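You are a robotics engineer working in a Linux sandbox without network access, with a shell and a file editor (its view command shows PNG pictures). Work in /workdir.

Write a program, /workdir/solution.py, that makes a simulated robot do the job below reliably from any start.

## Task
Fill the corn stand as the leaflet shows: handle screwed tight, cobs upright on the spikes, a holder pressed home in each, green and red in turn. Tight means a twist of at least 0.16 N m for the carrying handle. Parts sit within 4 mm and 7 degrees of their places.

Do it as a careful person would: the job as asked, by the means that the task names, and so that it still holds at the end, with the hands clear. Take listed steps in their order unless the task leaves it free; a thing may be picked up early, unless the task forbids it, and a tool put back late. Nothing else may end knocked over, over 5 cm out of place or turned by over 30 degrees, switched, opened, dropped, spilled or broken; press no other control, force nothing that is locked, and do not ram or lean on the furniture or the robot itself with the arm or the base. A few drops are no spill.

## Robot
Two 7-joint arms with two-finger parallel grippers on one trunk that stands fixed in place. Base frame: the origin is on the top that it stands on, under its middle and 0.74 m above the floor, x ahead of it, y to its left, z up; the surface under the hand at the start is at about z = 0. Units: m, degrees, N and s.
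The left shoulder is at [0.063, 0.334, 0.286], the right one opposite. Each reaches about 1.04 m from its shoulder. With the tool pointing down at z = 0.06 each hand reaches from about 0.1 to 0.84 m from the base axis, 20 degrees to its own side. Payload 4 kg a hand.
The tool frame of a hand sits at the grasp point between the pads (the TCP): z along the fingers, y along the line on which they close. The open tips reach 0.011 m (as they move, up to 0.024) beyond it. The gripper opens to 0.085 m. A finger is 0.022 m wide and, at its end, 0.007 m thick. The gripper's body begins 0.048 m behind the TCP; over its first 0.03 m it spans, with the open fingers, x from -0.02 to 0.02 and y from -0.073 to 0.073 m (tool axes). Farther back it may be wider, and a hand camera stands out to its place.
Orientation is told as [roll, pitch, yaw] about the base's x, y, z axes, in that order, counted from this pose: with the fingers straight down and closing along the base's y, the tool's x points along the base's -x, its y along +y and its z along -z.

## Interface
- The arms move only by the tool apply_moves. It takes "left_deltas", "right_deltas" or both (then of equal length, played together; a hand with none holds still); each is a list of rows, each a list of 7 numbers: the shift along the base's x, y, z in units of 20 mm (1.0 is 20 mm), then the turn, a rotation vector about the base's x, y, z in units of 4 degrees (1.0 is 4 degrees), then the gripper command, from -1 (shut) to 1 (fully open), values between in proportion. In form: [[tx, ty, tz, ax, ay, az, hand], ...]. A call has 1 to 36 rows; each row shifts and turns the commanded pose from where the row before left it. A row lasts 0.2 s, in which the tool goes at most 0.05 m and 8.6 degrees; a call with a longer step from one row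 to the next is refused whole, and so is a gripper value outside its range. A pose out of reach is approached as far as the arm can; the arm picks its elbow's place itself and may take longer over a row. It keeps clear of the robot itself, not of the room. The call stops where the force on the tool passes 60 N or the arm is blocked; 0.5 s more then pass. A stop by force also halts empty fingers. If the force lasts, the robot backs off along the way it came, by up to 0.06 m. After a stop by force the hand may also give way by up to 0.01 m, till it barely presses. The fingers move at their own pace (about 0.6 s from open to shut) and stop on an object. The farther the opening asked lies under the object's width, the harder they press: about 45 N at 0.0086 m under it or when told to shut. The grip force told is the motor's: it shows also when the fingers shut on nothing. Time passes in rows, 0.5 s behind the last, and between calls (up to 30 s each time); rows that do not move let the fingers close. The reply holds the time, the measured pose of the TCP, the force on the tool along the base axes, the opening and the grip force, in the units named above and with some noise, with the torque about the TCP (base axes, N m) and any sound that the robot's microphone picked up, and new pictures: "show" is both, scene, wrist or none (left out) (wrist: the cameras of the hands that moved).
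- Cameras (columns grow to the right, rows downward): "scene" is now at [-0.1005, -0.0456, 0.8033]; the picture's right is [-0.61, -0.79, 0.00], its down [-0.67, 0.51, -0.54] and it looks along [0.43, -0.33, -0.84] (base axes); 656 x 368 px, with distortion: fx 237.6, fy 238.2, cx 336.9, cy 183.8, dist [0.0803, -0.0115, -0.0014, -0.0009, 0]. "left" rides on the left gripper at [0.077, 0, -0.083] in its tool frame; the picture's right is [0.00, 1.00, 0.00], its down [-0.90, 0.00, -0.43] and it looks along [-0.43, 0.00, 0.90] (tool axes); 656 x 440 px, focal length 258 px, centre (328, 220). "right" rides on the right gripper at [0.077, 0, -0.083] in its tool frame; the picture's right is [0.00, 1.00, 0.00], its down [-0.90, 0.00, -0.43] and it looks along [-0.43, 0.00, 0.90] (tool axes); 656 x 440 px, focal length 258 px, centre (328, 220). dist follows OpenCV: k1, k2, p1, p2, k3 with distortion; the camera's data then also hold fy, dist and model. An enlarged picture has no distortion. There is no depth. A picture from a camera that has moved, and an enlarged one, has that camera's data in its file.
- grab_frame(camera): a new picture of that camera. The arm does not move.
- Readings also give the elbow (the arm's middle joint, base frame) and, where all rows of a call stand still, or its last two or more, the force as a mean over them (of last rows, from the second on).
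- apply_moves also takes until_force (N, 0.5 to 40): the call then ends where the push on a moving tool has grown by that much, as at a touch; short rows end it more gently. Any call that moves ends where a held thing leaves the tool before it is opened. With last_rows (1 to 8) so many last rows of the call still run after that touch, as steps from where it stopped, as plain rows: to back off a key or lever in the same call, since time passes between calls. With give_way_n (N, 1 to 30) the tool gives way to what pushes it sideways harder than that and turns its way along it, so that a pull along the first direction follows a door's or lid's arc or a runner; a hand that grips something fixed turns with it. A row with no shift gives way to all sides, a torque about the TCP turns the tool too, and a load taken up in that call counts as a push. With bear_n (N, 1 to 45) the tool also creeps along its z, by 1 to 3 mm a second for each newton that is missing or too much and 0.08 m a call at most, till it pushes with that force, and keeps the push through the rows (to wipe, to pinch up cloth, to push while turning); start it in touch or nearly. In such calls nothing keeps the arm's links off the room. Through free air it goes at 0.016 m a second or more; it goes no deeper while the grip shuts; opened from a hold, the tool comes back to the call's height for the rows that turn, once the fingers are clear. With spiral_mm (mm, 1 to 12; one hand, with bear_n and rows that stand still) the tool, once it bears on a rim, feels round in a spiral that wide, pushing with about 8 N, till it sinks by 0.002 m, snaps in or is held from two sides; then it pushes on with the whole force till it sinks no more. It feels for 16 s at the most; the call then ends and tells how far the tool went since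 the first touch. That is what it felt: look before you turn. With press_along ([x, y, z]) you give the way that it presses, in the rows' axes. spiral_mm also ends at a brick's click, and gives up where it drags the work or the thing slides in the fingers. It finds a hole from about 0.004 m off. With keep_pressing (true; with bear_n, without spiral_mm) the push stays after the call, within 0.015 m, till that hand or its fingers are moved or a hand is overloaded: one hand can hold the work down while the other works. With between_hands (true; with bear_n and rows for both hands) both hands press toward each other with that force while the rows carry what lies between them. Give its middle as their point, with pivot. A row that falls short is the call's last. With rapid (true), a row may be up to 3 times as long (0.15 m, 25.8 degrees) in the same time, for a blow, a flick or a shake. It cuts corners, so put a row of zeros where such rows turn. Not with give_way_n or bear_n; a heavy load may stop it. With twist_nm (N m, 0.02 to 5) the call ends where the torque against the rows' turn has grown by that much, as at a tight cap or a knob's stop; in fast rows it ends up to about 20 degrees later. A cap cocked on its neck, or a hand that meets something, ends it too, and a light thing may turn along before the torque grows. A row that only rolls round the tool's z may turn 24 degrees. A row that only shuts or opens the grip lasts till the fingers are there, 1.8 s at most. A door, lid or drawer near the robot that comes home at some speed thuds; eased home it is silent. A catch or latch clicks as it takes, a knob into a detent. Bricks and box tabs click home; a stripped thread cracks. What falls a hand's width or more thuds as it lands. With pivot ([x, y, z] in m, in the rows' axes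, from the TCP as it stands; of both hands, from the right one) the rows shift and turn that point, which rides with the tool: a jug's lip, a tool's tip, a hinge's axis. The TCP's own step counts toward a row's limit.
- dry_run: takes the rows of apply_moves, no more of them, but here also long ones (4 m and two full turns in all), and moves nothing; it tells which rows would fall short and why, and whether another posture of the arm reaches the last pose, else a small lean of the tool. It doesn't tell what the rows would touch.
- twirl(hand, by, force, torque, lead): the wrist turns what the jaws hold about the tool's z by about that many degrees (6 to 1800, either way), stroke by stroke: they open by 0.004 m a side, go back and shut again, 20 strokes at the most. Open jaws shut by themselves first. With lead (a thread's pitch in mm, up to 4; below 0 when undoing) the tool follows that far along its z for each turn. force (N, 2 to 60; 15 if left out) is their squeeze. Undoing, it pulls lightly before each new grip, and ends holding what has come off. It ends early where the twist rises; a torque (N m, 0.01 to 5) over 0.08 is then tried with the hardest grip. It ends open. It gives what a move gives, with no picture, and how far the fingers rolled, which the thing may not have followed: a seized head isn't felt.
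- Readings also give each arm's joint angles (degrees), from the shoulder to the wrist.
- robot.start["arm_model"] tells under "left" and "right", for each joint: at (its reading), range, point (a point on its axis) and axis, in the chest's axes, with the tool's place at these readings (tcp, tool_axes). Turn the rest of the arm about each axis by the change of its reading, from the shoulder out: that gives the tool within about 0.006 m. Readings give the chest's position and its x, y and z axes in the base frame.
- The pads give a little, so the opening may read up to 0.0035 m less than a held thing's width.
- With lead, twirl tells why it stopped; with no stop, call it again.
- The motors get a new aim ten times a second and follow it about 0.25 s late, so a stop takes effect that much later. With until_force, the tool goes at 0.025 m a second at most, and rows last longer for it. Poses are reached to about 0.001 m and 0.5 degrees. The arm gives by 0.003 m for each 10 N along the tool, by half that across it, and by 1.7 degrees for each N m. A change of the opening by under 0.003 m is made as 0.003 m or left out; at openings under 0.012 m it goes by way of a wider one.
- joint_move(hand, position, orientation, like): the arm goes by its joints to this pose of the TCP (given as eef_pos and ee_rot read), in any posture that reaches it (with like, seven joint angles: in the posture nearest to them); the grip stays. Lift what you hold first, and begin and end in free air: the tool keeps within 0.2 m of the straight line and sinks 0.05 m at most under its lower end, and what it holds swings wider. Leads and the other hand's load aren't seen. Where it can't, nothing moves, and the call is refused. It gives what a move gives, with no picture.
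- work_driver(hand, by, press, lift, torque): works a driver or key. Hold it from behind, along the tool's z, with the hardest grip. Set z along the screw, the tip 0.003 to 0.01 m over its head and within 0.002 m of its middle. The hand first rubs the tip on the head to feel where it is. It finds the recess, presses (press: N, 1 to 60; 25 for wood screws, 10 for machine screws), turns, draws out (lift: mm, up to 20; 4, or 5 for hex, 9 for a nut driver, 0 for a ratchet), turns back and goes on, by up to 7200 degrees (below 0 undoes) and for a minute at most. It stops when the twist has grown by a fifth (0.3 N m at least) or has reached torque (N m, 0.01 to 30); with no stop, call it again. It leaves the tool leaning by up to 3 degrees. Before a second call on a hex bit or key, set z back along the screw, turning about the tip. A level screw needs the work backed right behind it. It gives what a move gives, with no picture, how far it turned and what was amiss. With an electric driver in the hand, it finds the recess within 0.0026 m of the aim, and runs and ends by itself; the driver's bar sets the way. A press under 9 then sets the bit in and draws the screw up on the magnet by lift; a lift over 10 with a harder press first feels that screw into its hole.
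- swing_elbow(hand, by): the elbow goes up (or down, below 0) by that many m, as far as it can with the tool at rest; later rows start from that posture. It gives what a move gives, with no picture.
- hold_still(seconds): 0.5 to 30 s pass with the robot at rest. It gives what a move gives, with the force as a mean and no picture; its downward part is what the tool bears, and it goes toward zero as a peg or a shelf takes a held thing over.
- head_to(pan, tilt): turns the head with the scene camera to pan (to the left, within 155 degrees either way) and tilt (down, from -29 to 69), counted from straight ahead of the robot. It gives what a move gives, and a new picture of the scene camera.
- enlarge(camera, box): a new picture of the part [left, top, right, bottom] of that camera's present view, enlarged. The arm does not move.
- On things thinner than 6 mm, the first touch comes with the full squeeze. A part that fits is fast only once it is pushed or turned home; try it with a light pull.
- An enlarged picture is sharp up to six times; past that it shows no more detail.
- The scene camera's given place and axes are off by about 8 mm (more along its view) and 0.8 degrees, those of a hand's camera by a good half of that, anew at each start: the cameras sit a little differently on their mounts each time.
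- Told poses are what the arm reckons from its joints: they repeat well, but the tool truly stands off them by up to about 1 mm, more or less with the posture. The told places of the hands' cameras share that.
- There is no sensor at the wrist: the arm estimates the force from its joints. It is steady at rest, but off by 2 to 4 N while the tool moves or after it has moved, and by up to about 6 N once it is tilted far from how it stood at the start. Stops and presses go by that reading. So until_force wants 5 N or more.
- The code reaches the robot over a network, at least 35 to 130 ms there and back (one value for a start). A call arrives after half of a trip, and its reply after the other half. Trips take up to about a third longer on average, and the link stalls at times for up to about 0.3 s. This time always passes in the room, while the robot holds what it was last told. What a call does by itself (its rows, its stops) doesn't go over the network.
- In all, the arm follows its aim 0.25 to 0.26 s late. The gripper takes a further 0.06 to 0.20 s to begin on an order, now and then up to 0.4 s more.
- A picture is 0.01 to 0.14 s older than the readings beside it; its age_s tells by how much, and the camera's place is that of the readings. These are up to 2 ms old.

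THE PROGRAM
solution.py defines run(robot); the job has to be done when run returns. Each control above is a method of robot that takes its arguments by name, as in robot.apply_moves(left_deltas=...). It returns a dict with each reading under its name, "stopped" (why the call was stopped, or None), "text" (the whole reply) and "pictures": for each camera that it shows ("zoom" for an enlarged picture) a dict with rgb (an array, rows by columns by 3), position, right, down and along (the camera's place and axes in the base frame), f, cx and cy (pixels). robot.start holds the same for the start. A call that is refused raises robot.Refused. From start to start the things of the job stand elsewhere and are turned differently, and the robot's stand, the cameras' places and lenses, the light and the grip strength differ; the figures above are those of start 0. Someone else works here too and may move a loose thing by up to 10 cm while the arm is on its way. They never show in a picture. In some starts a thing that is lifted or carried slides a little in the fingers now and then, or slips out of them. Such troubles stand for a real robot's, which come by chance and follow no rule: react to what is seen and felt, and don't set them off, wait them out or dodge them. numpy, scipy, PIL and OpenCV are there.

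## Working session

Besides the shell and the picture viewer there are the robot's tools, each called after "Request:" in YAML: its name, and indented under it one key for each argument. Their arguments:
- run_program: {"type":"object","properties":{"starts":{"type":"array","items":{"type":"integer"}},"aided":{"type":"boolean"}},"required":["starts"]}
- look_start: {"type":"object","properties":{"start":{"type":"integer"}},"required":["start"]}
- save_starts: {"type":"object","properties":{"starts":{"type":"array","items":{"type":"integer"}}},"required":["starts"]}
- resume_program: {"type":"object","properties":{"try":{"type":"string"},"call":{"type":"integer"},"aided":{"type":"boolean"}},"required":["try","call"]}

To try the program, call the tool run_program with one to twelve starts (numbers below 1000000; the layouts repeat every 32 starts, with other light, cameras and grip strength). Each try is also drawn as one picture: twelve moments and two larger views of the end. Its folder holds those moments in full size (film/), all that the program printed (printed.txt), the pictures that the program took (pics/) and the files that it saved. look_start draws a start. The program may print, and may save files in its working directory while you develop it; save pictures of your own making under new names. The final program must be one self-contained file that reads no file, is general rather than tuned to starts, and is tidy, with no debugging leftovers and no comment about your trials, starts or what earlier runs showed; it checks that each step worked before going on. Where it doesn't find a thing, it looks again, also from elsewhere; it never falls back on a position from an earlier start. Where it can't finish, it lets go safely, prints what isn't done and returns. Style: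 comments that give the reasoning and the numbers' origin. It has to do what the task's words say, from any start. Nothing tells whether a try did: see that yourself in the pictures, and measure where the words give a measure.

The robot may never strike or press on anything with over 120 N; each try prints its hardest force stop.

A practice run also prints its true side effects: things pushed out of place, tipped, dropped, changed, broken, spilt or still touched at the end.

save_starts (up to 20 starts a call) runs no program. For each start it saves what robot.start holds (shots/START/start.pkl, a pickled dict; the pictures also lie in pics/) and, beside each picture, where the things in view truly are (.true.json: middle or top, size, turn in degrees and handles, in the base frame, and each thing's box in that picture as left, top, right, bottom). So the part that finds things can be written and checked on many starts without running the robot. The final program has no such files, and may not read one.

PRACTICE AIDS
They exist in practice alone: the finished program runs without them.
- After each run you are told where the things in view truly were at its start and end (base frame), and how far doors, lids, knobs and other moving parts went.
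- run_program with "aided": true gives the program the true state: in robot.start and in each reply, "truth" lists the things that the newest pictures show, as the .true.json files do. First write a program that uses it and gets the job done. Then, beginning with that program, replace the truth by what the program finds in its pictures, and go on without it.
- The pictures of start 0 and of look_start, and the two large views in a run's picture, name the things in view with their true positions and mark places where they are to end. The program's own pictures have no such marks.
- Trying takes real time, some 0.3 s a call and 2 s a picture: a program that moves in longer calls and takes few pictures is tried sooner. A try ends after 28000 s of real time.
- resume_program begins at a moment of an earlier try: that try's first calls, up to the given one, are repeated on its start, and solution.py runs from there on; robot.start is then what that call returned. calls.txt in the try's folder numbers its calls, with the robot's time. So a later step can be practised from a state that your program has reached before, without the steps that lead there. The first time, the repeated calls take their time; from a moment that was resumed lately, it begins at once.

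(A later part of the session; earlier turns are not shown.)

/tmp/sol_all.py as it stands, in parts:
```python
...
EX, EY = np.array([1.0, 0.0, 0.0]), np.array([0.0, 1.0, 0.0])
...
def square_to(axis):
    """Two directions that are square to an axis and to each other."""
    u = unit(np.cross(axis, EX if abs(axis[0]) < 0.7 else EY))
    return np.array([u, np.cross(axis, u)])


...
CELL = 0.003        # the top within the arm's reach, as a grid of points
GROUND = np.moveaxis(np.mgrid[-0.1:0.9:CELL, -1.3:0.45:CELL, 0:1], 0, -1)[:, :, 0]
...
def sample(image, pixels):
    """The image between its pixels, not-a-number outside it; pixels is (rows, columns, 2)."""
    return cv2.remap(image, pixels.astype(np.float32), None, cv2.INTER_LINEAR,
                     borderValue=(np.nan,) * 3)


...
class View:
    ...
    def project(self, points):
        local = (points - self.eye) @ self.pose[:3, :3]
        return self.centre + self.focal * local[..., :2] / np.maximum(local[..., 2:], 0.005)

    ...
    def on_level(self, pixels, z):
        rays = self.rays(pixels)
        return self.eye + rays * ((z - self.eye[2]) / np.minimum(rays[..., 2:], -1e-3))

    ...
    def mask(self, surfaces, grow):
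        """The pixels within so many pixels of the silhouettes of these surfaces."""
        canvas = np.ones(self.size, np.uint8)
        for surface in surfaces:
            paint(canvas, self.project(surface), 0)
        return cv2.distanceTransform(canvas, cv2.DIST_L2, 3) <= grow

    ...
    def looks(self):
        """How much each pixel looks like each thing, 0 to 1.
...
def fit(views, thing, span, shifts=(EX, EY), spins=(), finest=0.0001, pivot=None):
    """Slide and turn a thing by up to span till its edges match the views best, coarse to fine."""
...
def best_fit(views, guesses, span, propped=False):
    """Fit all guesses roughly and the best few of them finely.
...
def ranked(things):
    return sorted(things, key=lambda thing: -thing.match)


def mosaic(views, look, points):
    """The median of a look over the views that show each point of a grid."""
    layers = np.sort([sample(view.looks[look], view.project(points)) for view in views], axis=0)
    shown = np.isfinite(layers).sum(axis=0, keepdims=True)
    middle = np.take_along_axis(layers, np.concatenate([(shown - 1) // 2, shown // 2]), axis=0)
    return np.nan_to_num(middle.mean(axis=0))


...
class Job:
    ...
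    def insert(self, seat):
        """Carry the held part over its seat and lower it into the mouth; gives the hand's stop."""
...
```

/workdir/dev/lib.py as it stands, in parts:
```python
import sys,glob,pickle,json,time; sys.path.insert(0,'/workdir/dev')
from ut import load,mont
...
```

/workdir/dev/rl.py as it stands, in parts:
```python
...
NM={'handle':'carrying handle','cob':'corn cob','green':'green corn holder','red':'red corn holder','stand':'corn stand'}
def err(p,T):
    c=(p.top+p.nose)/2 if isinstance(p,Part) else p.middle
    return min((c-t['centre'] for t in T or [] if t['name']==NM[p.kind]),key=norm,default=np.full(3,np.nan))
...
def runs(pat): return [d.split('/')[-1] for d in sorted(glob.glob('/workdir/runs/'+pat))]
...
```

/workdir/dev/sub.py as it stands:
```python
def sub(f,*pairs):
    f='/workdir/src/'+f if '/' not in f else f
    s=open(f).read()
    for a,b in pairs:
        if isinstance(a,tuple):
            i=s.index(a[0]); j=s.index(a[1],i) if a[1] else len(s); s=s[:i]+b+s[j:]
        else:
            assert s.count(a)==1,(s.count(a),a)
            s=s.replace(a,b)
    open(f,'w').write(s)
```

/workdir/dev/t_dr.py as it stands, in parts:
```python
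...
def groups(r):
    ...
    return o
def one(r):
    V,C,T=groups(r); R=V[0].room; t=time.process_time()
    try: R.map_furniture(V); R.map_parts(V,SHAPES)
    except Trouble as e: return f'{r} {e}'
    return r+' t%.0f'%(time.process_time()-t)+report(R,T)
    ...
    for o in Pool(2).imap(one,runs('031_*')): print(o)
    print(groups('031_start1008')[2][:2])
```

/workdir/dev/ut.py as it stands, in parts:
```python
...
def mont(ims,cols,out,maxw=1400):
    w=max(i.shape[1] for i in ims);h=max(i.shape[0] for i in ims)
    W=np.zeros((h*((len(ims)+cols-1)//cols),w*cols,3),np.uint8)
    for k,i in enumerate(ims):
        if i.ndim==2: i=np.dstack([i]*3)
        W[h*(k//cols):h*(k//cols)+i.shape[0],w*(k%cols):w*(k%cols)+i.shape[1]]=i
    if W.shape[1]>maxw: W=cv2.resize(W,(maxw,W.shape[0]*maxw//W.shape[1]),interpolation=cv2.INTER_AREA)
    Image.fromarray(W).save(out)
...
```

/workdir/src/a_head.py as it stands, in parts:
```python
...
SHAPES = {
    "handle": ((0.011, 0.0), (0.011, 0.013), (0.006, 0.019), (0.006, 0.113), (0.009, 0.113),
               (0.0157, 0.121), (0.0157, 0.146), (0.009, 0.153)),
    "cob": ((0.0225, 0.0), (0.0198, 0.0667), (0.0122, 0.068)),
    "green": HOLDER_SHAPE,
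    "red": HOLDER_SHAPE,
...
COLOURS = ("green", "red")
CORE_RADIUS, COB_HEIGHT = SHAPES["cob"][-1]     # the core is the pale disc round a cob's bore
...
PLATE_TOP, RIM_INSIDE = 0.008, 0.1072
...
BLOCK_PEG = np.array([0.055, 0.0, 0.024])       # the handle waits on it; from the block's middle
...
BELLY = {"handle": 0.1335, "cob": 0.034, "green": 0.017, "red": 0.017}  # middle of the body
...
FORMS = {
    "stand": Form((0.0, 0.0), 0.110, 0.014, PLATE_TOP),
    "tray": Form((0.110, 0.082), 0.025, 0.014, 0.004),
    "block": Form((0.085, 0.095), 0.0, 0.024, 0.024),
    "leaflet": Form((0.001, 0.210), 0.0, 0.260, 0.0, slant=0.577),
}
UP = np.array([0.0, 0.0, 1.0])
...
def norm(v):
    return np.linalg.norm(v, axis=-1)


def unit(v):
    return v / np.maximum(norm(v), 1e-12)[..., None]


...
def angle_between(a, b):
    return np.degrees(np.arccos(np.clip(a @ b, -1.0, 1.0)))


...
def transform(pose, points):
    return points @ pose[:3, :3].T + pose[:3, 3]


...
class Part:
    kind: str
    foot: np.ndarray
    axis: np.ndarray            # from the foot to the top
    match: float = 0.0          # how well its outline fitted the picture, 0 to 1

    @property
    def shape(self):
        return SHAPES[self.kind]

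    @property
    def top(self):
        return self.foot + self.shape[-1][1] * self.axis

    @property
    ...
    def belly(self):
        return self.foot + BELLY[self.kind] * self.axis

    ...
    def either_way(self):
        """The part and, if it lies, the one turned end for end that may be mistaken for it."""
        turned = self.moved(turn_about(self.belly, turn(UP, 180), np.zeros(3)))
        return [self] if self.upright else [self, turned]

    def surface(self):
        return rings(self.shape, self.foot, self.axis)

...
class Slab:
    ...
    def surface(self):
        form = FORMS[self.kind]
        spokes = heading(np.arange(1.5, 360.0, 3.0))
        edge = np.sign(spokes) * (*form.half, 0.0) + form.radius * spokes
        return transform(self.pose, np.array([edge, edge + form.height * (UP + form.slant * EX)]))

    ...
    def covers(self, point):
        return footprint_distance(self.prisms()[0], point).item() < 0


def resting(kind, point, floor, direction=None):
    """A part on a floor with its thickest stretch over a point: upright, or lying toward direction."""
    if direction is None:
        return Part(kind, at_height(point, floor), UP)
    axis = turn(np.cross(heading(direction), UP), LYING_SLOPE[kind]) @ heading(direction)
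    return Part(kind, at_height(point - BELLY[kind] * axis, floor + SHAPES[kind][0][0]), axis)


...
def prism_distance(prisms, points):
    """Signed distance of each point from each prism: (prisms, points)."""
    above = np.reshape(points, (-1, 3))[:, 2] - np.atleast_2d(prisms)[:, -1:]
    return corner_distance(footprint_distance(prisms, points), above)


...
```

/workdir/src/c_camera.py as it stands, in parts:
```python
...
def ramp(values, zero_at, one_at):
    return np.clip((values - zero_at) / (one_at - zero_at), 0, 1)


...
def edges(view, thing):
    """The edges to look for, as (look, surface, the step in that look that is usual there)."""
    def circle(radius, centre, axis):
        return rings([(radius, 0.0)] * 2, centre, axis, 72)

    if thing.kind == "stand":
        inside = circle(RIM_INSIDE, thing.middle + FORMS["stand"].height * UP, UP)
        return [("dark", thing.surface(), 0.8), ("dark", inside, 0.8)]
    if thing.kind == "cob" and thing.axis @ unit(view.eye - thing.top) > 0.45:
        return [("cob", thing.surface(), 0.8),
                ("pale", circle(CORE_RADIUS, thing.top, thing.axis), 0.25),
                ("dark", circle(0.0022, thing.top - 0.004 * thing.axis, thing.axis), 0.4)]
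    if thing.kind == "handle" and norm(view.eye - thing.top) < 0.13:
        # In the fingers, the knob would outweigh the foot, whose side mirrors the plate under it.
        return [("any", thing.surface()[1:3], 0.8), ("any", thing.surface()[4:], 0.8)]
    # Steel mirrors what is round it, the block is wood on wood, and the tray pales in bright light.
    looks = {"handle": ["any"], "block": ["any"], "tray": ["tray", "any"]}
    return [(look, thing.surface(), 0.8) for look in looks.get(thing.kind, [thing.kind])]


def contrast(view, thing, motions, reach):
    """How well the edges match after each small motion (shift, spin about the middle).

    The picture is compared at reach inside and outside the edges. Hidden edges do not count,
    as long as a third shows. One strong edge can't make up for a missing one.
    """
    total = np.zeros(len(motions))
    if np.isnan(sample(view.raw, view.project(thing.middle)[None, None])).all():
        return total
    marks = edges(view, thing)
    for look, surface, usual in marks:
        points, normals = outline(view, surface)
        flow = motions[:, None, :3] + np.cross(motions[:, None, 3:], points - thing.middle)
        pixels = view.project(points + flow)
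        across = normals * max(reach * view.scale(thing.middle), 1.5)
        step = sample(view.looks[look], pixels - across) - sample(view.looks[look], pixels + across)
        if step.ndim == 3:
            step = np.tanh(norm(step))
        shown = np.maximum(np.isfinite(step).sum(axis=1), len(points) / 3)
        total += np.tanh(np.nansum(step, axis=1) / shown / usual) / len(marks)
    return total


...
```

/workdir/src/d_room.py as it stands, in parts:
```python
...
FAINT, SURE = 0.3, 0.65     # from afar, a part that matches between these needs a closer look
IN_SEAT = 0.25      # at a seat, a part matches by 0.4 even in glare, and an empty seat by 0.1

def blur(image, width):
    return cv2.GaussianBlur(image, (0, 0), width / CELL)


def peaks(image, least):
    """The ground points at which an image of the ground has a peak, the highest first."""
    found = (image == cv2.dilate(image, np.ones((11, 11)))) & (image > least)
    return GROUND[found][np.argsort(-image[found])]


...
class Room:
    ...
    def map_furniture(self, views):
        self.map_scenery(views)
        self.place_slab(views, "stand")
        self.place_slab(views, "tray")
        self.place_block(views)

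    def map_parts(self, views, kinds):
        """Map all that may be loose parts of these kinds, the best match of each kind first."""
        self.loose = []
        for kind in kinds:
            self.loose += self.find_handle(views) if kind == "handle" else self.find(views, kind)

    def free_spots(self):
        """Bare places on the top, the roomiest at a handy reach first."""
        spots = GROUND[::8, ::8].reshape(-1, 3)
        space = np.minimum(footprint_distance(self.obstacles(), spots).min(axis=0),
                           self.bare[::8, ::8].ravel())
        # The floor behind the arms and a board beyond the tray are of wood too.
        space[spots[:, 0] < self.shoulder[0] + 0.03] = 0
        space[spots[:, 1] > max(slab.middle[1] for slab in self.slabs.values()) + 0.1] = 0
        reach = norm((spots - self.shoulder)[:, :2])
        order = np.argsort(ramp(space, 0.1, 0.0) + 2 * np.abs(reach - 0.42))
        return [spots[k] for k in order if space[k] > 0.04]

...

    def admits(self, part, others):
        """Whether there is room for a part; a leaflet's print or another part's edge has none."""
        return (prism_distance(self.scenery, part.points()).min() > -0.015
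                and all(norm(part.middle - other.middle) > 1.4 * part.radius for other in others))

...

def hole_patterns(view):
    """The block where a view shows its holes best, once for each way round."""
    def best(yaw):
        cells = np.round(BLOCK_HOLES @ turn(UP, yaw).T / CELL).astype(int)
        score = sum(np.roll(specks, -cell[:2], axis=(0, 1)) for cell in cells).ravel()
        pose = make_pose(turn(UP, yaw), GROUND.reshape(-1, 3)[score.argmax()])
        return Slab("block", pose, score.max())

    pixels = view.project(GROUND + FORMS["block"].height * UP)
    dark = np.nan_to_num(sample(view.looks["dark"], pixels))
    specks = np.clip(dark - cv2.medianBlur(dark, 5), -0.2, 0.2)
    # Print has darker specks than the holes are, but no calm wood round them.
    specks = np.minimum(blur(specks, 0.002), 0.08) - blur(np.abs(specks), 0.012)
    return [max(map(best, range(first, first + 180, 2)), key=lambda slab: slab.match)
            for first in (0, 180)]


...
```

View /tmp/a.png

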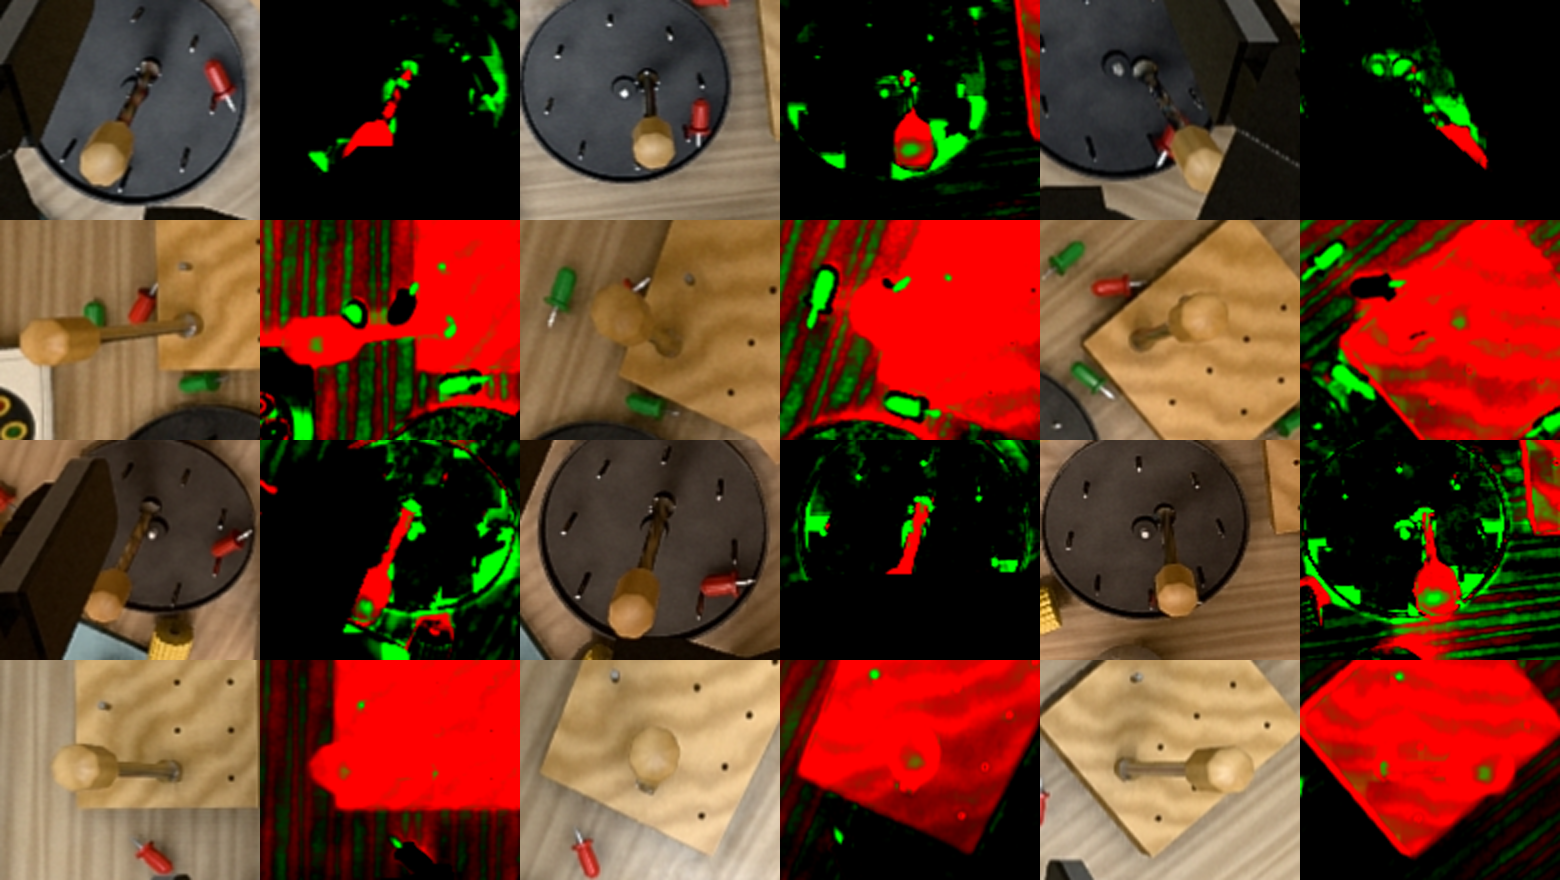

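```bash
cd /workdir/dev && cat > /tmp/e.py <<'E'
import sys; sys.path.insert(0,'/workdir/dev')
from sub import sub
sub('a_head.py',('''    match: float = 0.0          # how well its outline fitted the picture, 0 to 1
''','''    match: float = 0.0          # how well its outline fitted the picture, 0 to 1
    examined: bool = False      # whether it was seen from close by, and from several sides
'''))
sub('d_room.py',
(('    def map_parts(','    def free_spots'),''),
(('    def admits(','def hole_patterns'),'''    def admits(self, views, part, others=()):
        """Whether a part can be real: of its own colour, and neither print nor another's edge."""
        colour = mosaic(views, "knob" if part.kind == "handle" else part.kind, part.belly[None, None])
        return (colour.item() > 0.3 and prism_distance(self.scenery, part.points()).min() > -0.015
                and all(norm(part.middle - other.middle) > 1.4 * part.radius for other in others))

    def find(self, views, kind):
        """All that may be a part of a kind and isn't on the map, the best match first."""
        if kind != "handle":
            return self.follow_hints(views, kind, [True] * (kind == "cob") + [False])
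        waiting = Part(kind, transform(self.slabs["block"].pose, BLOCK_PEG), UP)
        handle = fit(self.showing(views, waiting.foot) or views, waiting, 0.004)
        if handle.match > SURE:
            return [handle]
        lying = [best_fit(self.showing(views, guess.middle) or views, [guess], 0.012, propped=True)
                 for guess in ranked(lying_handles(views, self.scenery))[:3] if guess.match > FAINT]
        return ranked([part for part in lying if self.admits(views, part)]
                      + self.follow_hints(views, kind, [True]))

    def follow_hints(self, views, kind, passes):
        """Fit parts where they may show; each pass goes by their tops (true) or their bellies."""
        known, found = [*map(self.seated, self.filled), *self.loose], []
        for by_top, view in itertools.product(passes, views):
            for pixel in hints(view, kind, by_top):
                taken = view.mask([part.surface() for part in known + found], 3)
                if sample(np.float32(taken), pixel[None, None]).item() != 0:
                    continue
                guesses = self.guesses(view, pixel, kind, by_top)
                showing = self.showing(views, guesses[0].belly)
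                if view in showing:
                    part = best_fit(showing, guesses, 0.012)
                    if part.match > FAINT and self.admits(showing, part, known + found):
                        found.append(part)
        return ranked(found)

    def guesses(self, view, pixel, kind, by_top=False):
        """The ways in which a part may rest where a pixel shows its belly, or its top from above."""
        def place(height):
            floor = self.floor(view.on_level(pixel, height + 0.012))
            return view.on_level(pixel, height + floor), floor

        standing = resting(kind, *place(TOP_MARK[kind] if by_top else BELLY[kind]))
        if by_top:
            return [standing]
        lying = [resting(kind, *place(standing.radius), way) for way in range(0, 360, 30)]
        # A holder stands only on the block, with its pin in a hole.
        return lying + [standing] * (kind not in COLOURS or self.slabs["block"].covers(standing.foot))


def hints(view, kind, by_top):
    """The pixels that may show the belly of a part, or the knob or core of one that stands."""
    def look(name, width):
        return blur(np.nan_to_num(sample(view.looks[name], pixels)), width)

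    radius = SHAPES[kind][0][0]
    rise = (TOP_MARK[kind] if by_top else radius) * UP
    pixels = view.project(GROUND + rise)
    if kind == "handle":
        spots = peaks(look("pale", 0.03) - look("pale", 0.009), 0.12)
    elif by_top:
        spots = peaks((look("pale", 0.006) - look("pale", 0.011)) * look("cob", 0.01) ** 2, 0.01)
    else:
        spots = peaks(look(kind, 0.7 * radius), 0.3)
    return view.project(spots + rise)


def lying_handles(views, scenery):
    """For each way of lying, the handle where the views best show a shaft that ends in a knob."""
    @lru_cache(maxsize=None)
    def layer(look, level):
        points = GROUND + level * CELL * UP
        free = prism_distance(scenery, points).min(axis=0).reshape(GROUND.shape[:2]) > 0
        return blur(mosaic(views, look, points) * free, 0.006 if look == "knob" else 0.002)

    def shown(look, point):
        x, y, z = np.round(point / CELL).astype(int)
        return np.roll(layer(look, z), (-x, -y), axis=(0, 1))

    floors = (0.0, PLATE_TOP, FORMS["block"].floor)
    for under_foot, under_knob, way in itertools.product(floors, floors, range(0, 360, 5)):
        part = resting("handle", np.zeros(3), under_foot, way)
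        part = replace(part, axis=unit(part.belly + (under_knob - under_foot) * UP - part.foot))
        shaft = [shown("shaft", part.foot + up * part.axis) for up in np.linspace(0.02, 0.1, 6)]
        score = (shown("knob", part.belly) * np.prod(shaft, axis=0) ** 0.5).ravel()
        yield Part("handle", part.foot + GROUND.reshape(-1, 3)[score.argmax()], part.axis, score.max())


'''),
('''IN_SEAT =''','''TOP_MARK = {"handle": BELLY["handle"], "cob": COB_HEIGHT}       # heights of the knob and the core
IN_SEAT ='''))
sub('/workdir/dev/t_dr.py',("R.map_parts(V,SHAPES)","mp(R,V)"),("def one(r)","""def mp(R,V):
    R.loose=[]; extra=[]
    for k,n in zip(SHAPES,(1,8,4,4)):
        F=R.find(V,k); R.loose+=F[:n]; extra+=F[n:]
    R.loose+=extra
def one(r)"""),("    print(groups('031_start1008')[2][:2])\n",""))
E
python /tmp/e.py; python t_dr.py | grep -o "^031[^ ]* t[0-9]*\|.*handle.* m *0\...\| h0\...\|H0\...\|MISS.*\]"
cat > t_ex.py <<'E'
from t_dr import *
def one(r):
    V,C,T=groups(r); R=V[0].room; R.map_furniture(V); mp(R,V); o=r
    for i in range(0,len(C),3):
        W=C[i:i+3]; c=W[0].on_level(np.array([328.,220]),.02); t=min(T,key=lambda t:norm((t['centre']-c)[:2]))
        p=min([p for p in R.loose if NM[p.kind]==t['name']],key=lambda p:norm(err(p,[t]))); t0=time.process_time()
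        G=[p]+(R.guesses(W[0],W[0].project(p.belly),p.kind) if p.kind!='handle' else [])
        a=best_fit(W,G,.012); f=best_fit(W,G,.012,True); s=best_fit(W[:1],p.either_way(),.009)
        o+='\n  %s z%.0f tilt %d: sv m%.2f one %.2f level m%.2f | m%.2f e%s tilt %.0f adm %d t%.0f'%(p.kind,t['centre'][2]*1000,t['tilt'],p.match,s.match,a.match,f.match,(err(f,[t])*1000).round(0),angle_between(f.axis,UP),R.admits(W,f),time.process_time()-t0)
    return o
for o in Pool(2).imap(one,runs('031_*')): print(o)
E
python t_ex.py
```

```text
031_start1008 t29
  handle [0.381, -0.696, 0.032] tilt 104: e [0. 5. 6.] tilt 88 m 0.78
  FALSE handle [ 0.3808 -0.6906  0.0377] up0 m0.78
  FALSE handle [ 0.3816 -0.6577  0.0377] up0 m0.76
  FALSE handle [-0.0027  0.0323  0.0765] up1 m0.74
  FALSE handle [0.6772 0.1165 0.0765] up1 m0.70
  FALSE handle [ 0.1187 -0.4943  0.0765] up1 m0.68
  FALSE handle [ 0.2224 -0.377   0.0845] up1 m0.68
  FALSE handle [0.3935 0.1587 0.0765] up1 m0.66
  FALSE handle [ 0.2077 -0.4413  0.0765] up1 m0.65
  FALSE handle [ 0.392  -0.6367  0.0765] up1 m0.64
  FALSE handle [ 0.643  -0.6022  0.0765] up1 m0.63
  FALSE handle [0.6648 0.0608 0.0765] up1 m0.62
  FALSE handle [ 0.2852 -0.7027  0.0765] up1 m0.62
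  FALSE handle [ 0.36   -0.7148  0.1005] up1 m0.62
  FALSE handle [0.4658 0.2192 0.0765] up1 m0.60
  FALSE handle [0.3013 0.1602 0.0765] up1 m0.59
  FALSE handle [ 0.6673 -0.003   0.0765] up1 m0.54
  FALSE handle [ 0.3453 -0.5919  0.1005] up1 m0.53
  FALSE handle [-0.091  -0.7953  0.0765] up1 m0.50
  FALSE handle [ 0.3273 -0.8815  0.0765] up1 m0.49
  FALSE handle [ 0.445  -0.7787  0.0765] up1 m0.46
  FALSE handle [ 0.6415 -0.6872  0.0765] up1 m0.46
  FALSE handle [ 0.517  -0.842   0.0765] up1 m0.44
  FALSE handle [ 0.4753 -0.839   0.0765] up1 m0.44
031_start1011 t21
 h0.83
  FALSE handle [0.6783 0.1308 0.0765] up1 m0.64
  FALSE handle [0.395  0.1538 0.0765] up1 m0.64
  FALSE handle [0.465  0.2165 0.0765] up1 m0.59
  FALSE handle [ 0.3981 -0.6032  0.1005] up1 m0.58
  FALSE handle [0.6067 0.132  0.0765] up1 m0.58
  FALSE handle [0.665  0.053  0.0765] up1 m0.57
  FALSE handle [ 0.6317 -0.5573  0.0765] up1 m0.57
  FALSE handle [ 0.2183 -0.3849  0.0845] up1 m0.55
031_start1017 t25
 h0.81
  FALSE handle [ 0.4197 -0.751   0.0765] up1 m0.68
  FALSE handle [ 0.6383 -0.7642  0.0765] up1 m0.66
  FALSE handle [ 0.5323 -0.0537  0.0765] up1 m0.64
  FALSE handle [ 0.5805 -0.7483  0.0765] up1 m0.63
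  FALSE handle [0.4073 0.286  0.0765] up1 m0.63
  FALSE handle [ 0.4763 -0.752   0.0765] up1 m0.62
  FALSE handle [0.426  0.1243 0.0765] up1 m0.61
  FALSE handle [0.4677 0.2787 0.0765] up1 m0.61
  FALSE handle [ 0.6688 -0.0752  0.0765] up1 m0.58
  FALSE handle [ 0.2971 -0.7565  0.1005] up1 m0.57
  FALSE handle [ 0.2845 -0.837   0.1005] up1 m0.56
  FALSE handle [-0.0662 -0.8778  0.0765] up1 m0.55
  FALSE handle [ 0.3153 -0.7735  0.1005] up1 m0.55
  FALSE handle [ 0.2968 -0.9253  0.0765] up1 m0.54
  FALSE handle [ 0.6053 -0.258   0.0765] up1 m0.51
  FALSE handle [ 0.4207 -0.9783  0.0765] up1 m0.51
  FALSE handle [ 0.4423 -1.0287  0.0765] up1 m0.51
  FALSE handle [ 0.267  -0.9783  0.0765] up1 m0.51
  FALSE handle [0.3082 0.2052 0.0765] up1 m0.49
  FALSE handle [ 0.5933 -0.0837  0.0765] up1 m0.49
  FALSE handle [ 0.3978 -0.8626  0.1005] up1 m0.49
  FALSE handle [0.2825 0.093  0.0765] up1 m0.44
  FALSE handle [ 0.1277 -0.4842  0.0765] up1 m0.43
  FALSE handle [ 0.6635 -0.1628  0.0765] up1 m0.43
031_start1022 t27
  handle [0.341, -0.384, 0.022] tilt 88: e [-2.  0.  2.] tilt 98 m 0.83
  FALSE handle [ 0.3376 -0.3808  0.0182] up0 m0.85
  FALSE handle [ 0.3414 -0.3857  0.0307] up0 m0.84
  FALSE handle [0.5277 0.1587 0.0765] up1 m0.74
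  FALSE handle [-0.0015  0.0303  0.0765] up1 m0.73
  FALSE handle [ 0.3715 -0.2893  0.0845] up1 m0.67
  FALSE handle [ 0.2155 -0.4118  0.0845] up1 m0.66
  FALSE handle [0.392  0.1543 0.0765] up1 m0.65
  FALSE handle [0.6017 0.1302 0.0765] up1 m0.64
  FALSE handle [0.681  0.1257 0.0765] up1 m0.64
  FALSE handle [ 0.6437 -0.5927  0.0765] up1 m0.64
  FALSE handle [ 0.2191 -0.3885  0.0845] up1 m0.62
  FALSE handle [ 0.3732 -0.351   0.0845] up1 m0.62
  FALSE handle [ 0.303  -0.7107  0.0765] up1 m0.57
  FALSE handle [0.4673 0.2187 0.0765] up1 m0.56
  FALSE handle [0.6633 0.0563 0.0765] up1 m0.55
  FALSE handle [ 0.1755 -0.2657  0.0765] up1 m0.52
  FALSE handle [ 0.3133 -0.6292  0.1005] up1 m0.52
  FALSE handle [ 0.2646 -0.667   0.1005] up1 m0.51
  FALSE handle [ 0.3491 -0.5906  0.1005] up1 m0.50
  FALSE handle [ 0.5343 -0.83    0.0765] up1 m0.38
031_start1023 t26
 h0.84
  FALSE handle [ 0.3259 -0.0409  0.0805] up1 m0.70
  FALSE handle [0.676  0.112  0.0765] up1 m0.68
  FALSE handle [ 0.6435 -0.5897  0.0765] up1 m0.64
  FALSE handle [0.3942 0.1503 0.0765] up1 m0.64
  FALSE handle [0.425  0.1387 0.0765] up1 m0.62
  FALSE handle [ 0.3018 -0.7108  0.0765] up1 m0.61
  FALSE handle [0.6637 0.051  0.0765] up1 m0.61
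  FALSE handle [ 0.6002 -0.6107  0.0765] up1 m0.60
  FALSE handle [ 0.3002 -0.6742  0.1005] up1 m0.57
  FALSE handle [ 0.3471 -0.5909  0.1005] up1 m0.52
  FALSE handle [ 0.319  -0.883   0.0765] up1 m0.47
  FALSE handle [ 0.141  -0.4745  0.0765] up1 m0.47
  FALSE handle [ 0.4697 -0.834   0.0765] up1 m0.47
  FALSE handle [ 0.3227 -0.8387  0.0765] up1 m0.44
  FALSE handle [ 0.5188 -0.8383  0.0765] up1 m0.43
  FALSE handle [ 0.64   -0.6793  0.0765] up1 m0.39
031_start1029 t18
MISS cob [0.36, -0.321, 0.038]
 h0.80
  FALSE handle [ 0.2167 -0.5788  0.0765] up1 m0.71
  FALSE handle [0.4247 0.2533 0.0765] up1 m0.69
  FALSE handle [ 0.2867 -0.688   0.0765] up1 m0.62
  FALSE handle [0.3713 0.2563 0.0765] up1 m0.60
  FALSE handle [0.2213 0.3178 0.0765] up1 m0.59
  FALSE handle [0.3757 0.0583 0.0765] up1 m0.59
  FALSE handle [ 0.4445 -0.9002  0.0765] up1 m0.56
  FALSE handle [ 0.3797 -0.805   0.0765] up1 m0.56
  FALSE handle [ 0.3523 -0.8557  0.0765] up1 m0.53
  FALSE handle [ 0.5553 -0.1143  0.0765] up1 m0.51
  FALSE handle [ 0.2538 -0.8984  0.1005] up1 m0.47
  FALSE handle [ 0.309  -0.8716  0.1005] up1 m0.46
031_start1054 t29
  handle [0.246, -0.457, 0.021] tilt 95: e [-3.  2.  3.] tilt 98 m 0.77
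  FALSE handle [ 0.2444 -0.4545  0.0169] up0 m0.80
  FALSE handle [ 0.2428 -0.4549  0.024 ] up0 m0.77
  FALSE handle [ 0.641  -0.594   0.0765] up1 m0.65
  FALSE handle [ 0.2423 -0.4933  0.0765] up1 m0.65
  FALSE handle [ 0.2096 -0.3865  0.0845] up1 m0.64
  FALSE handle [0.6767 0.1223 0.0765] up1 m0.64
  FALSE handle [0.6013 0.1248 0.0765] up1 m0.61
  FALSE handle [ 0.302  -0.7093  0.0765] up1 m0.60
  FALSE handle [ 0.2712 -0.705   0.0765] up1 m0.60
  FALSE handle [ 0.2507 -0.6794  0.1005] up1 m0.59
  FALSE handle [0.467  0.2143 0.0765] up1 m0.58
  FALSE handle [0.6637 0.0507 0.0765] up1 m0.58
  FALSE handle [ 0.3481 -0.5911  0.1005] up1 m0.55
  FALSE handle [ 0.314  -0.6288  0.1005] up1 m0.55
  FALSE handle [ 0.5237 -0.8443  0.0765] up1 m0.41
031_start1068 t31
  handle [0.364, -0.702, 0.031] tilt 103: e [ 2.  1. -2.] tilt 95 m 0.81
  FALSE handle [ 0.3626 -0.7002  0.0377] up0 m0.80
  FALSE handle [ 0.3624 -0.7006  0.0377] up0 m0.80
  FALSE handle [ 0.303  -0.5007  0.0765] up1 m0.70
  FALSE handle [ 0.2836 -0.3691  0.0845] up1 m0.67
  FALSE handle [ 0.3628 -0.7112  0.0765] up1 m0.66
  FALSE handle [0.6763 0.1167 0.0765] up1 m0.66
  FALSE handle [0.393  0.151  0.0765] up1 m0.66
  FALSE handle [ 0.6373 -0.59    0.0765] up1 m0.65
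  FALSE handle [0.664  0.0577 0.0765] up1 m0.62
  FALSE handle [ 0.5972 -0.6038  0.0765] up1 m0.62
  FALSE handle [ 0.3891 -0.664   0.1005] up1 m0.62
  FALSE handle [ 0.2847 -0.7023  0.0765] up1 m0.62
  FALSE handle [ 0.693  -0.5863  0.0765] up1 m0.59
  FALSE handle [0.4655 0.2122 0.0765] up1 m0.59
  FALSE handle [0.6023 0.1273 0.0765] up1 m0.58
  FALSE handle [ 0.1103 -0.566   0.0765] up1 m0.54
  FALSE handle [ 0.3461 -0.5902  0.1005] up1 m0.51
  FALSE handle [ 0.5762 -0.6247  0.0765] up1 m0.50
  FALSE handle [ 0.319  -0.8822  0.0765] up1 m0.48
  FALSE handle [ 0.168  -0.274   0.0765] up1 m0.46
  FALSE handle [ 0.4817 -0.8353  0.0765] up1 m0.45
  FALSE handle [ 0.5155 -0.8367  0.0765] up1 m0.41
  FALSE handle [ 0.6395 -0.6753  0.0765] up1 m0.38
031_start1008
  cob z38 tilt 0: sv m0.85 one 0.83 level m0.82 | m0.82 e[-0.  0.  0.] tilt 0 adm 1 t4
  cob z21 tilt 92: sv m0.74 one 0.80 level m0.78 | m0.78 e[-0.  1.  0.] tilt 92 adm 1 t3
  cob z21 tilt 92: sv m0.71 one 0.79 level m0.72 | m0.72 e[-0.  1.  0.] tilt 92 adm 1 t3
  cob z38 tilt 0: sv m0.80 one 0.86 level m0.84 | m0.84 e[-1.  0.  0.] tilt 0 adm 1 t4
  handle z32 tilt 104: sv m0.78 one 0.79 level m0.71 | m0.71 e[ 1. -0.  6.] tilt 88 adm 1 t2
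  green z10 tilt 97: sv m0.69 one 0.76 level m0.73 | m0.73 e[-0. -1. -0.] tilt 97 adm 1 t3
  red z18 tilt 97: sv m0.56 one 0.69 level m0.60 | m0.60 e[-1. -0. -0.] tilt 97 adm 1 t3
031_start1011
  cob z38 tilt 0: sv m0.75 one 0.75 level m0.75 | m0.75 e[0. 0. 0.] tilt 0 adm 1 t4
  cob z21 tilt 92: sv m0.79 one 0.68 level m0.61 | m0.61 e[2. 0. 0.] tilt 92 adm 1 t2
  cob z38 tilt 0: sv m0.80 one 0.70 level m0.68 | m0.68 e[1. 0. 0.] tilt 0 adm 1 t3
  handle z85 tilt 0: sv m0.83 one 0.85 level m0.83 | m0.83 e[ 0.  0. -1.] tilt 0 adm 0 t1
  green z10 tilt 97: sv m0.78 one 0.79 level m0.78 | m0.78 e[ 1. -0. -0.] tilt 97 adm 1 t3
  red z18 tilt 97: sv m0.64 one 0.61 level m0.53 | m0.58 e[ 3. -0.  2.] tilt 101 adm 1 t2
031_start1017
  cob z32 tilt 96: sv m0.58 one 0.50 level m0.39 | m0.71 e[1. 1. 1.] tilt 95 adm 1 t3
  cob z45 tilt 0: sv m0.45 one 0.72 level m0.30 | m0.80 e[1. 1. 1.] tilt 0 adm 1 t4
  cob z26 tilt 104: sv m0.61 one 0.60 level m0.49 | m0.76 e[1. 1. 0.] tilt 104 adm 1 t3
  handle z101 tilt 0: sv m0.81 one 0.60 level m0.78 | m0.78 e[ 1.  1. -1.] tilt 0 adm 1 t1
  green z18 tilt 97: sv m0.58 one 0.61 level m0.56 | m0.56 e[ 1.  1. -0.] tilt 97 adm 1 t3
  red z18 tilt 97: sv m0.67 one 0.68 level m0.60 | m0.66 e[ 1. -0.  3.] tilt 100 adm 1 t3
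031_start1022
  cob z21 tilt 92: sv m0.72 one 0.81 level m0.76 | m0.76 e[1. 1. 0.] tilt 92 adm 1 t3
  cob z21 tilt 92: sv m0.74 one 0.71 level m0.66 | m0.66 e[0. 1. 0.] tilt 92 adm 1 t3
  cob z38 tilt 0: sv m0.76 one 0.84 level m0.80 | m0.80 e[0. 0. 0.] tilt 0 adm 1 t4
  handle z22 tilt 88: sv m0.83 one 0.81 level m0.81 | m0.81 e[2. 3. 2.] tilt 98 adm 0 t2
  green z18 tilt 97: sv m0.60 one 0.53 level m0.47 | m0.47 e[ 2.  0. -0.] tilt 97 adm 1 t3
  green z10 tilt 97: sv m0.76 one 0.76 level m0.78 | m0.78 e[ 1.  0. -0.] tilt 97 adm 1 t3
  red z20 tilt 81: sv m0.48 one 0.49 level m0.40 | m0.46 e[ 1. -1.  1.] tilt 105 adm 1 t3
031_start1023
  cob z38 tilt 0: sv m0.76 one 0.79 level m0.82 | m0.82 e[-0.  0.  0.] tilt 0 adm 0 t3
  cob z26 tilt 81: sv m0.63 one 0.58 level m0.57 | m0.77 e[1. 0. 0.] tilt 83 adm 1 t2
  cob z21 tilt 92: sv m0.80 one 0.81 level m0.75 | m0.75 e[1. 1. 0.] tilt 92 adm 1 t2
  cob z38 tilt 0: sv m0.87 one 0.79 level m0.78 | m0.78 e[ 0. -0.  0.] tilt 0 adm 0 t3
  cob z25 tilt 90: sv m0.80 one 0.80 level m0.77 | m0.77 e[0. 0. 0.] tilt 92 adm 1 t2
  handle z85 tilt 0: sv m0.84 one 0.85 level m0.82 | m0.82 e[-1.  0. -1.] tilt 0 adm 0 t1
  green z17 tilt 121: sv m0.46 one 0.64 level m0.53 | m0.76 e[ 0. -0. -0.] tilt 122 adm 1 t2
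031_start1029
  cob z38 tilt 0: sv m0.66 one 0.74 level m0.72 | m0.72 e[ 0. -0.  0.] tilt 0 adm 1 t4
  cob z21 tilt 92: sv m0.67 one 0.63 level m0.57 | m0.57 e[-0. -0.  0.] tilt 92 adm 1 t2
  cob z21 tilt 92: sv m0.63 one 0.76 level m0.66 | m0.66 e[-0. -1.  0.] tilt 92 adm 1 t2
  handle z101 tilt 0: sv m0.80 one 0.77 level m0.77 | m0.77 e[ 0. -1. -1.] tilt 0 adm 1 t1
  green z10 tilt 97: sv m0.78 one 0.79 level m0.76 | m0.76 e[-0.  0. -0.] tilt 97 adm 1 t3
  green z10 tilt 97: sv m0.75 one 0.80 level m0.76 | m0.76 e[-1. -1. -0.] tilt 97 adm 1 t3
031_start1054
  cob z38 tilt 0: sv m0.58 one 0.85 level m0.83 | m0.83 e[-0.  0.  0.] tilt 0 adm 0 t4
  cob z43 tilt 17: sv m0.53 one 0.60 level m0.54 | m0.76 e[-0.  0.  0.] tilt 17 adm 1 t4
  cob z38 tilt 0: sv m0.89 one 0.85 level m0.85 | m0.85 e[-0.  0.  0.] tilt 0 adm 1 t3
  cob z28 tilt 80: sv m0.64 one 0.59 level m0.47 | m0.75 e[-0. -0. -1.] tilt 81 adm 1 t2
  handle z21 tilt 95: sv m0.77 one 0.83 level m0.82 | m0.82 e[-1. -1.  3.] tilt 98 adm 1 t1
  green z10 tilt 97: sv m0.78 one 0.77 level m0.74 | m0.74 e[ 1.  1. -0.] tilt 97 adm 1 t2
  green z10 tilt 97: sv m0.79 one 0.76 level m0.74 | m0.74 e[ 0.  1. -0.] tilt 97 adm 1 t2
  red z10 tilt 97: sv m0.81 one 0.79 level m0.80 | m0.80 e[ 1. -1. -0.] tilt 97 adm 1 t2
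  red z10 tilt 97: sv m0.80 one 0.78 level m0.78 | m0.78 e[ 0. -0. -0.] tilt 97 adm 1 t2
031_start1068
  cob z28 tilt 79: sv m0.50 one 0.53 level m0.46 | m0.68 e[-1. -0. -1.] tilt 79 adm 1 t2
  cob z38 tilt 0: sv m0.87 one 0.87 level m0.85 | m0.85 e[-0. -0.  0.] tilt 0 adm 1 t3
  handle z31 tilt 103: sv m0.81 one 0.81 level m0.79 | m0.79 e[ 1.  0. -2.] tilt 95 adm 1 t1
  green z20 tilt 130: sv m0.71 one 0.59 level m0.50 | m0.70 e[ 0.  0. -1.] tilt 128 adm 1 t2
  red z18 tilt 97: sv m0.50 one 0.61 level m0.55 | m0.55 e[-1.  0. -0.] tilt 97 adm 1 t2
```

```bash
cd /workdir/dev && cat > /tmp/e.py <<'E'
import sys; sys.path.insert(0,'/workdir/dev')
from sub import sub
sub('c_camera.py',
('''        step = sample(view.looks[look], pixels - across) - sample(view.looks[look], pixels + across)
        if step.ndim == 3:
            step = np.tanh(norm(step))
''','''        image = view.looks[look]
        step = sample(image, pixels - across) - sample(image, pixels + across)
        if look == "any":
            # Grain and clutter change along an outline as much as across it; a real edge doesn't.
            along = across[:, ::-1] * [-1.0, 1.0]
            drift = sample(image, pixels + across - along) - sample(image, pixels + across + along)
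            step = np.tanh(norm(step)) - np.tanh(norm(drift)) * (thing.kind == "handle")
'''))
E
python /tmp/e.py
cat > t_h.py <<'E'
from t_dr import *
def one(r):
    V,C,T=groups(r); R=V[0].room; R.map_furniture(V); R.loose=[]; F=R.find(V,'handle'); t=[t for t in T if 'handle' in t['name']][0]
    good=[p for p in F if norm(err(p,[t]))<.02]; bad=[p for p in F if p not in good]
    o=r[9:]+' tilt %d sv %.2f (%.0f) false %s n%d'%(t['tilt'],good[0].match,angle_between(good[0].axis,UP),np.round([p.match for p in bad[:2]],2),len(bad)); p=good[0]
    i=min(range(0,len(C),3),key=lambda i:norm((C[i].on_level(np.array([328.,220]),.02)-t['centre'])[:2])+C[i].focal*1e-4); W=C[i:i+3]
    a=best_fit(W,[p],.012); f=fit(W,a,.012,(EX,EY,UP),square_to(a.axis))
    for q in (a,f): o+=' | m%.2f e%s tilt %.0f'%(q.match,(err(q,[t])*1000).round(0),angle_between(q.axis,UP))
    return o
for o in Pool(2).imap(one,runs('031_*')): print(o)
E
python t_h.py
cat > t_v.py <<'E'
from t_dr import *
ims=[]
for r,i in [('031_start1008',18),('031_start1011',15),('031_start1022',12),('031_start1022',18),('031_start1017',12),('031_start1068',12)]:
    V,C,T=groups(r); v=C[i]; c=v.on_level(np.array([328.,220]),.02); t=min(T,key=lambda t:norm((t['centre']-c)[:2])); p=v.project(np.array(t['centre'])); k=t['name'].split()[0]
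    red,green,blue=np.moveaxis(v.colour,2,0)
    n=ramp((red-green-abs(green-blue))/(red+green+100),.04,.22) if k=='red' else ramp((green-np.maximum(red,blue))/(red+green+100),-.01,.15)
    for im in (v.rgb,v.looks[k],n):
        if im.dtype!=np.uint8: im=np.uint8(np.clip(np.nan_to_num(im),0,1)*255)[...,None].repeat(3,2)
        ims.append(cv2.getRectSubPix(im,(220,200),tuple(map(float,p))))
mont(ims,6,'/tmp/a.png',1600)
E
python t_v.py
```

```text
1008 tilt 104 sv 0.46 (98) false [0.41 0.36] n2 | m0.46 e[14. -2. -9.] tilt 98 | m0.38 e[ 20.  -4. -22.] tilt 94
1011 tilt 0 sv 0.52 (0) false [] n0 | m0.60 e[ 0.  1. -1.] tilt 0 | m0.61 e[1. 0. 0.] tilt 1
1017 tilt 0 sv 0.47 (0) false [] n0 | m0.58 e[ 1.  1. -1.] tilt 0 | m0.60 e[1. 1. 0.] tilt 0
1022 tilt 88 sv 0.54 (81) false [0.37 0.33] n2 | m0.57 e[ 4. -2.  9.] tilt 81 | m0.59 e[ 2. -2. -0.] tilt 77
1023 tilt 0 sv 0.47 (0) false [0.41 0.34] n2 | m0.61 e[-0.  0. -1.] tilt 0 | m0.65 e[-0.  1.  0.] tilt 0
1029 tilt 0 sv 0.61 (0) false [0.3] n1 | m0.63 e[ 0. -1. -1.] tilt 0 | m0.62 e[ 0. -0. -1.] tilt 0
1054 tilt 95 sv 0.40 (98) false [] n0 | m0.55 e[-2. -6.  3.] tilt 98 | m0.55 e[-0. -6. -5.] tilt 103
1068 tilt 103 sv 0.44 (104) false [0.32] n1 | m0.57 e[ 3. -1.  4.] tilt 104 | m0.46 e[  7.  -8. -10.] tilt 108
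```

View /tmp/a.png

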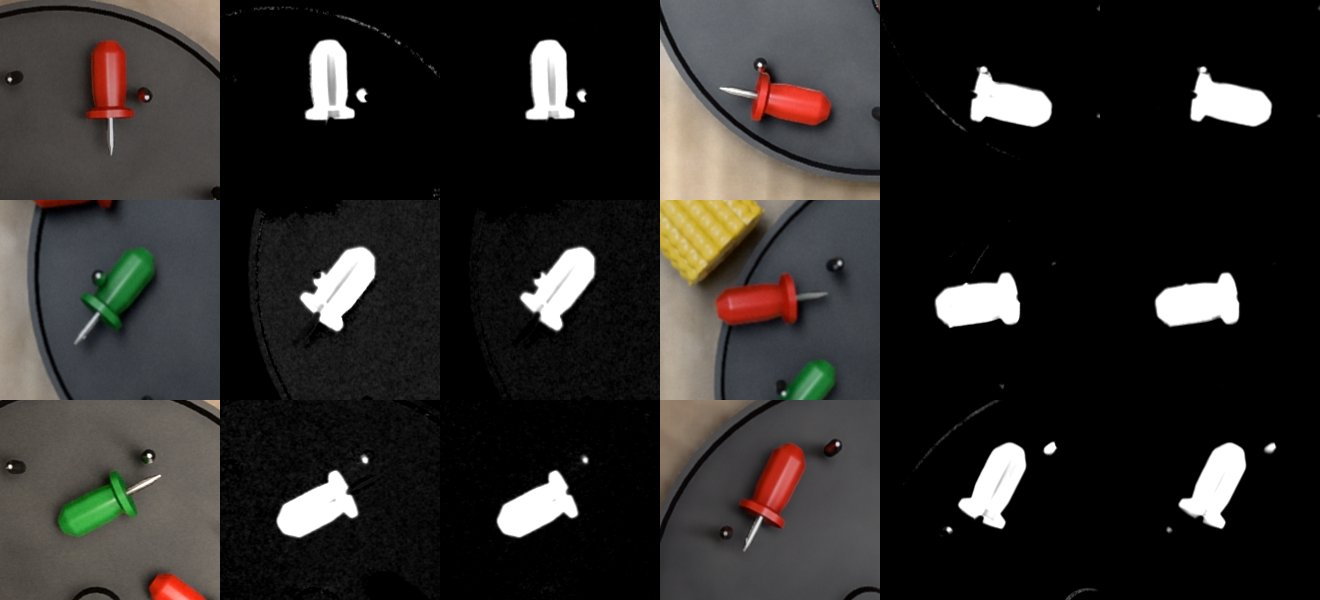

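```bash
cd /workdir/dev && cat > /tmp/e.py <<'E'
import sys; sys.path.insert(0,'/workdir/dev')
from sub import sub
sub('c_camera.py',
('''    # Steel mirrors what''','''    if thing.kind == "handle" and not thing.upright:
        return [("any", piece, 0.8) for piece in np.split(thing.surface(), [2, 4])]
    # Steel mirrors what'''),
(''' * (thing.kind == "handle")''',''' * (thing.kind == "handle") * float(__import__("os").environ.get("W",1))'''))
E
python /tmp/e.py; sed -i 's/f=fit(W,a,.012,/f=fit(W,a,.008,/' t_h.py; W=1 python t_h.py; W=0.5 python t_h.py;  W=0 python t_h.py
```

```text
1008 tilt 104 sv 0.35 (103) false [0.36 0.23] n2 | m0.46 e[ 0. -0.  0.] tilt 103 | m0.47 e[ 0. -0.  1.] tilt 103
1011 tilt 0 sv 0.52 (0) false [] n0 | m0.60 e[ 0.  1. -1.] tilt 0 | m0.63 e[1. 1. 1.] tilt 0
1017 tilt 0 sv 0.47 (0) false [] n0 | m0.58 e[ 1.  1. -1.] tilt 0 | m0.62 e[1. 1. 1.] tilt 0
1022 tilt 88 sv 0.41 (86) false [0.37 0.33] n2 | m0.45 e[-0.  1.  2.] tilt 86 | m0.46 e[-0.  1.  0.] tilt 85
1023 tilt 0 sv 0.47 (0) false [0.41 0.34] n2 | m0.61 e[-0.  0. -1.] tilt 0 | m0.65 e[-0.  1.  0.] tilt 0
1029 tilt 0 sv 0.61 (0) false [0.3] n1 | m0.63 e[ 0. -1. -1.] tilt 0 | m0.67 e[ 0. -1.  1.] tilt 0
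1054 tilt 95 sv 0.27 (98) false [] n0 | m0.39 e[-1. -0.  3.] tilt 98 | m0.33 e[-2. -6. 10.] tilt 101
1068 tilt 103 sv 0.39 (104) false [0.32] n1 | m0.44 e[ 2. -0.  2.] tilt 104 | m0.48 e[ 2. -1.  3.] tilt 100
1008 tilt 104 sv 0.63 (104) false [0.58 0.53] n19 | m0.65 e[ 0. -0. -0.] tilt 104 | m0.65 e[ 0. -0.  0.] tilt 103
1011 tilt 0 sv 0.71 (0) false [0.41 0.38] n4 | m0.73 e[ 0.  1. -1.] tilt 0 | m0.75 e[1. 0. 1.] tilt 1
1017 tilt 0 sv 0.67 (0) false [0.49 0.45] n18 | m0.69 e[ 1.  1. -1.] tilt 0 | m0.72 e[1. 1. 1.] tilt 0
1022 tilt 88 sv 0.66 (80) false [0.58 0.55] n14 | m0.63 e[ 1. -0. -3.] tilt 80 | m0.66 e[-0.  1.  1.] tilt 86
1023 tilt 0 sv 0.70 (0) false [0.45 0.43] n12 | m0.74 e[-0.  0. -1.] tilt 0 | m0.75 e[-0.  1.  0.] tilt 1
1029 tilt 0 sv 0.72 (0) false [0.51 0.5 ] n10 | m0.71 e[ 0. -1. -1.] tilt 0 | m0.73 e[ 0. -1.  1.] tilt 0
1054 tilt 95 sv 0.52 (98) false [0.46 0.44] n14 | m0.63 e[-1. -0.  3.] tilt 98 | m0.64 e[-1. -1. -0.] tilt 92
1068 tilt 103 sv 0.65 (104) false [0.55 0.5 ] n19 | m0.63 e[ 1. -0.  2.] tilt 104 | m0.65 e[ 1.  0. -0.] tilt 102
1008 tilt 104 sv 0.75 (88) false [0.74 0.73] n21 | m0.65 e[2. 0. 6.] tilt 88 | m0.75 e[ 1. -1.  5.] tilt 99
1011 tilt 0 sv 0.83 (0) false [0.64 0.64] n8 | m0.83 e[ 0.  0. -1.] tilt 0 | m0.84 e[ 1.  1. -0.] tilt 1
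1017 tilt 0 sv 0.81 (0) false [0.68 0.66] n24 | m0.78 e[ 1.  1. -1.] tilt 0 | m0.79 e[1. 1. 0.] tilt 0
1022 tilt 88 sv 0.83 (82) false [0.74 0.73] n17 | m0.78 e[ 0.  2. -7.] tilt 82 | m0.80 e[0. 0. 0.] tilt 85
1023 tilt 0 sv 0.84 (0) false [0.7  0.68] n16 | m0.82 e[-1.  0. -1.] tilt 0 | m0.83 e[-0.  0.  0.] tilt 1
1029 tilt 0 sv 0.80 (0) false [0.71 0.69] n12 | m0.77 e[ 0. -1. -1.] tilt 0 | m0.78 e[ 0. -1.  1.] tilt 0
1054 tilt 95 sv 0.72 (80) false [0.65 0.65] n13 | m0.75 e[-1. -0. -9.] tilt 80 | m0.79 e[-0. -1. -2.] tilt 91
1068 tilt 103 sv 0.80 (95) false [0.7  0.67] n20 | m0.73 e[ 1. -2. -2.] tilt 95 | m0.78 e[ 1.  0. -0.] tilt 102
```

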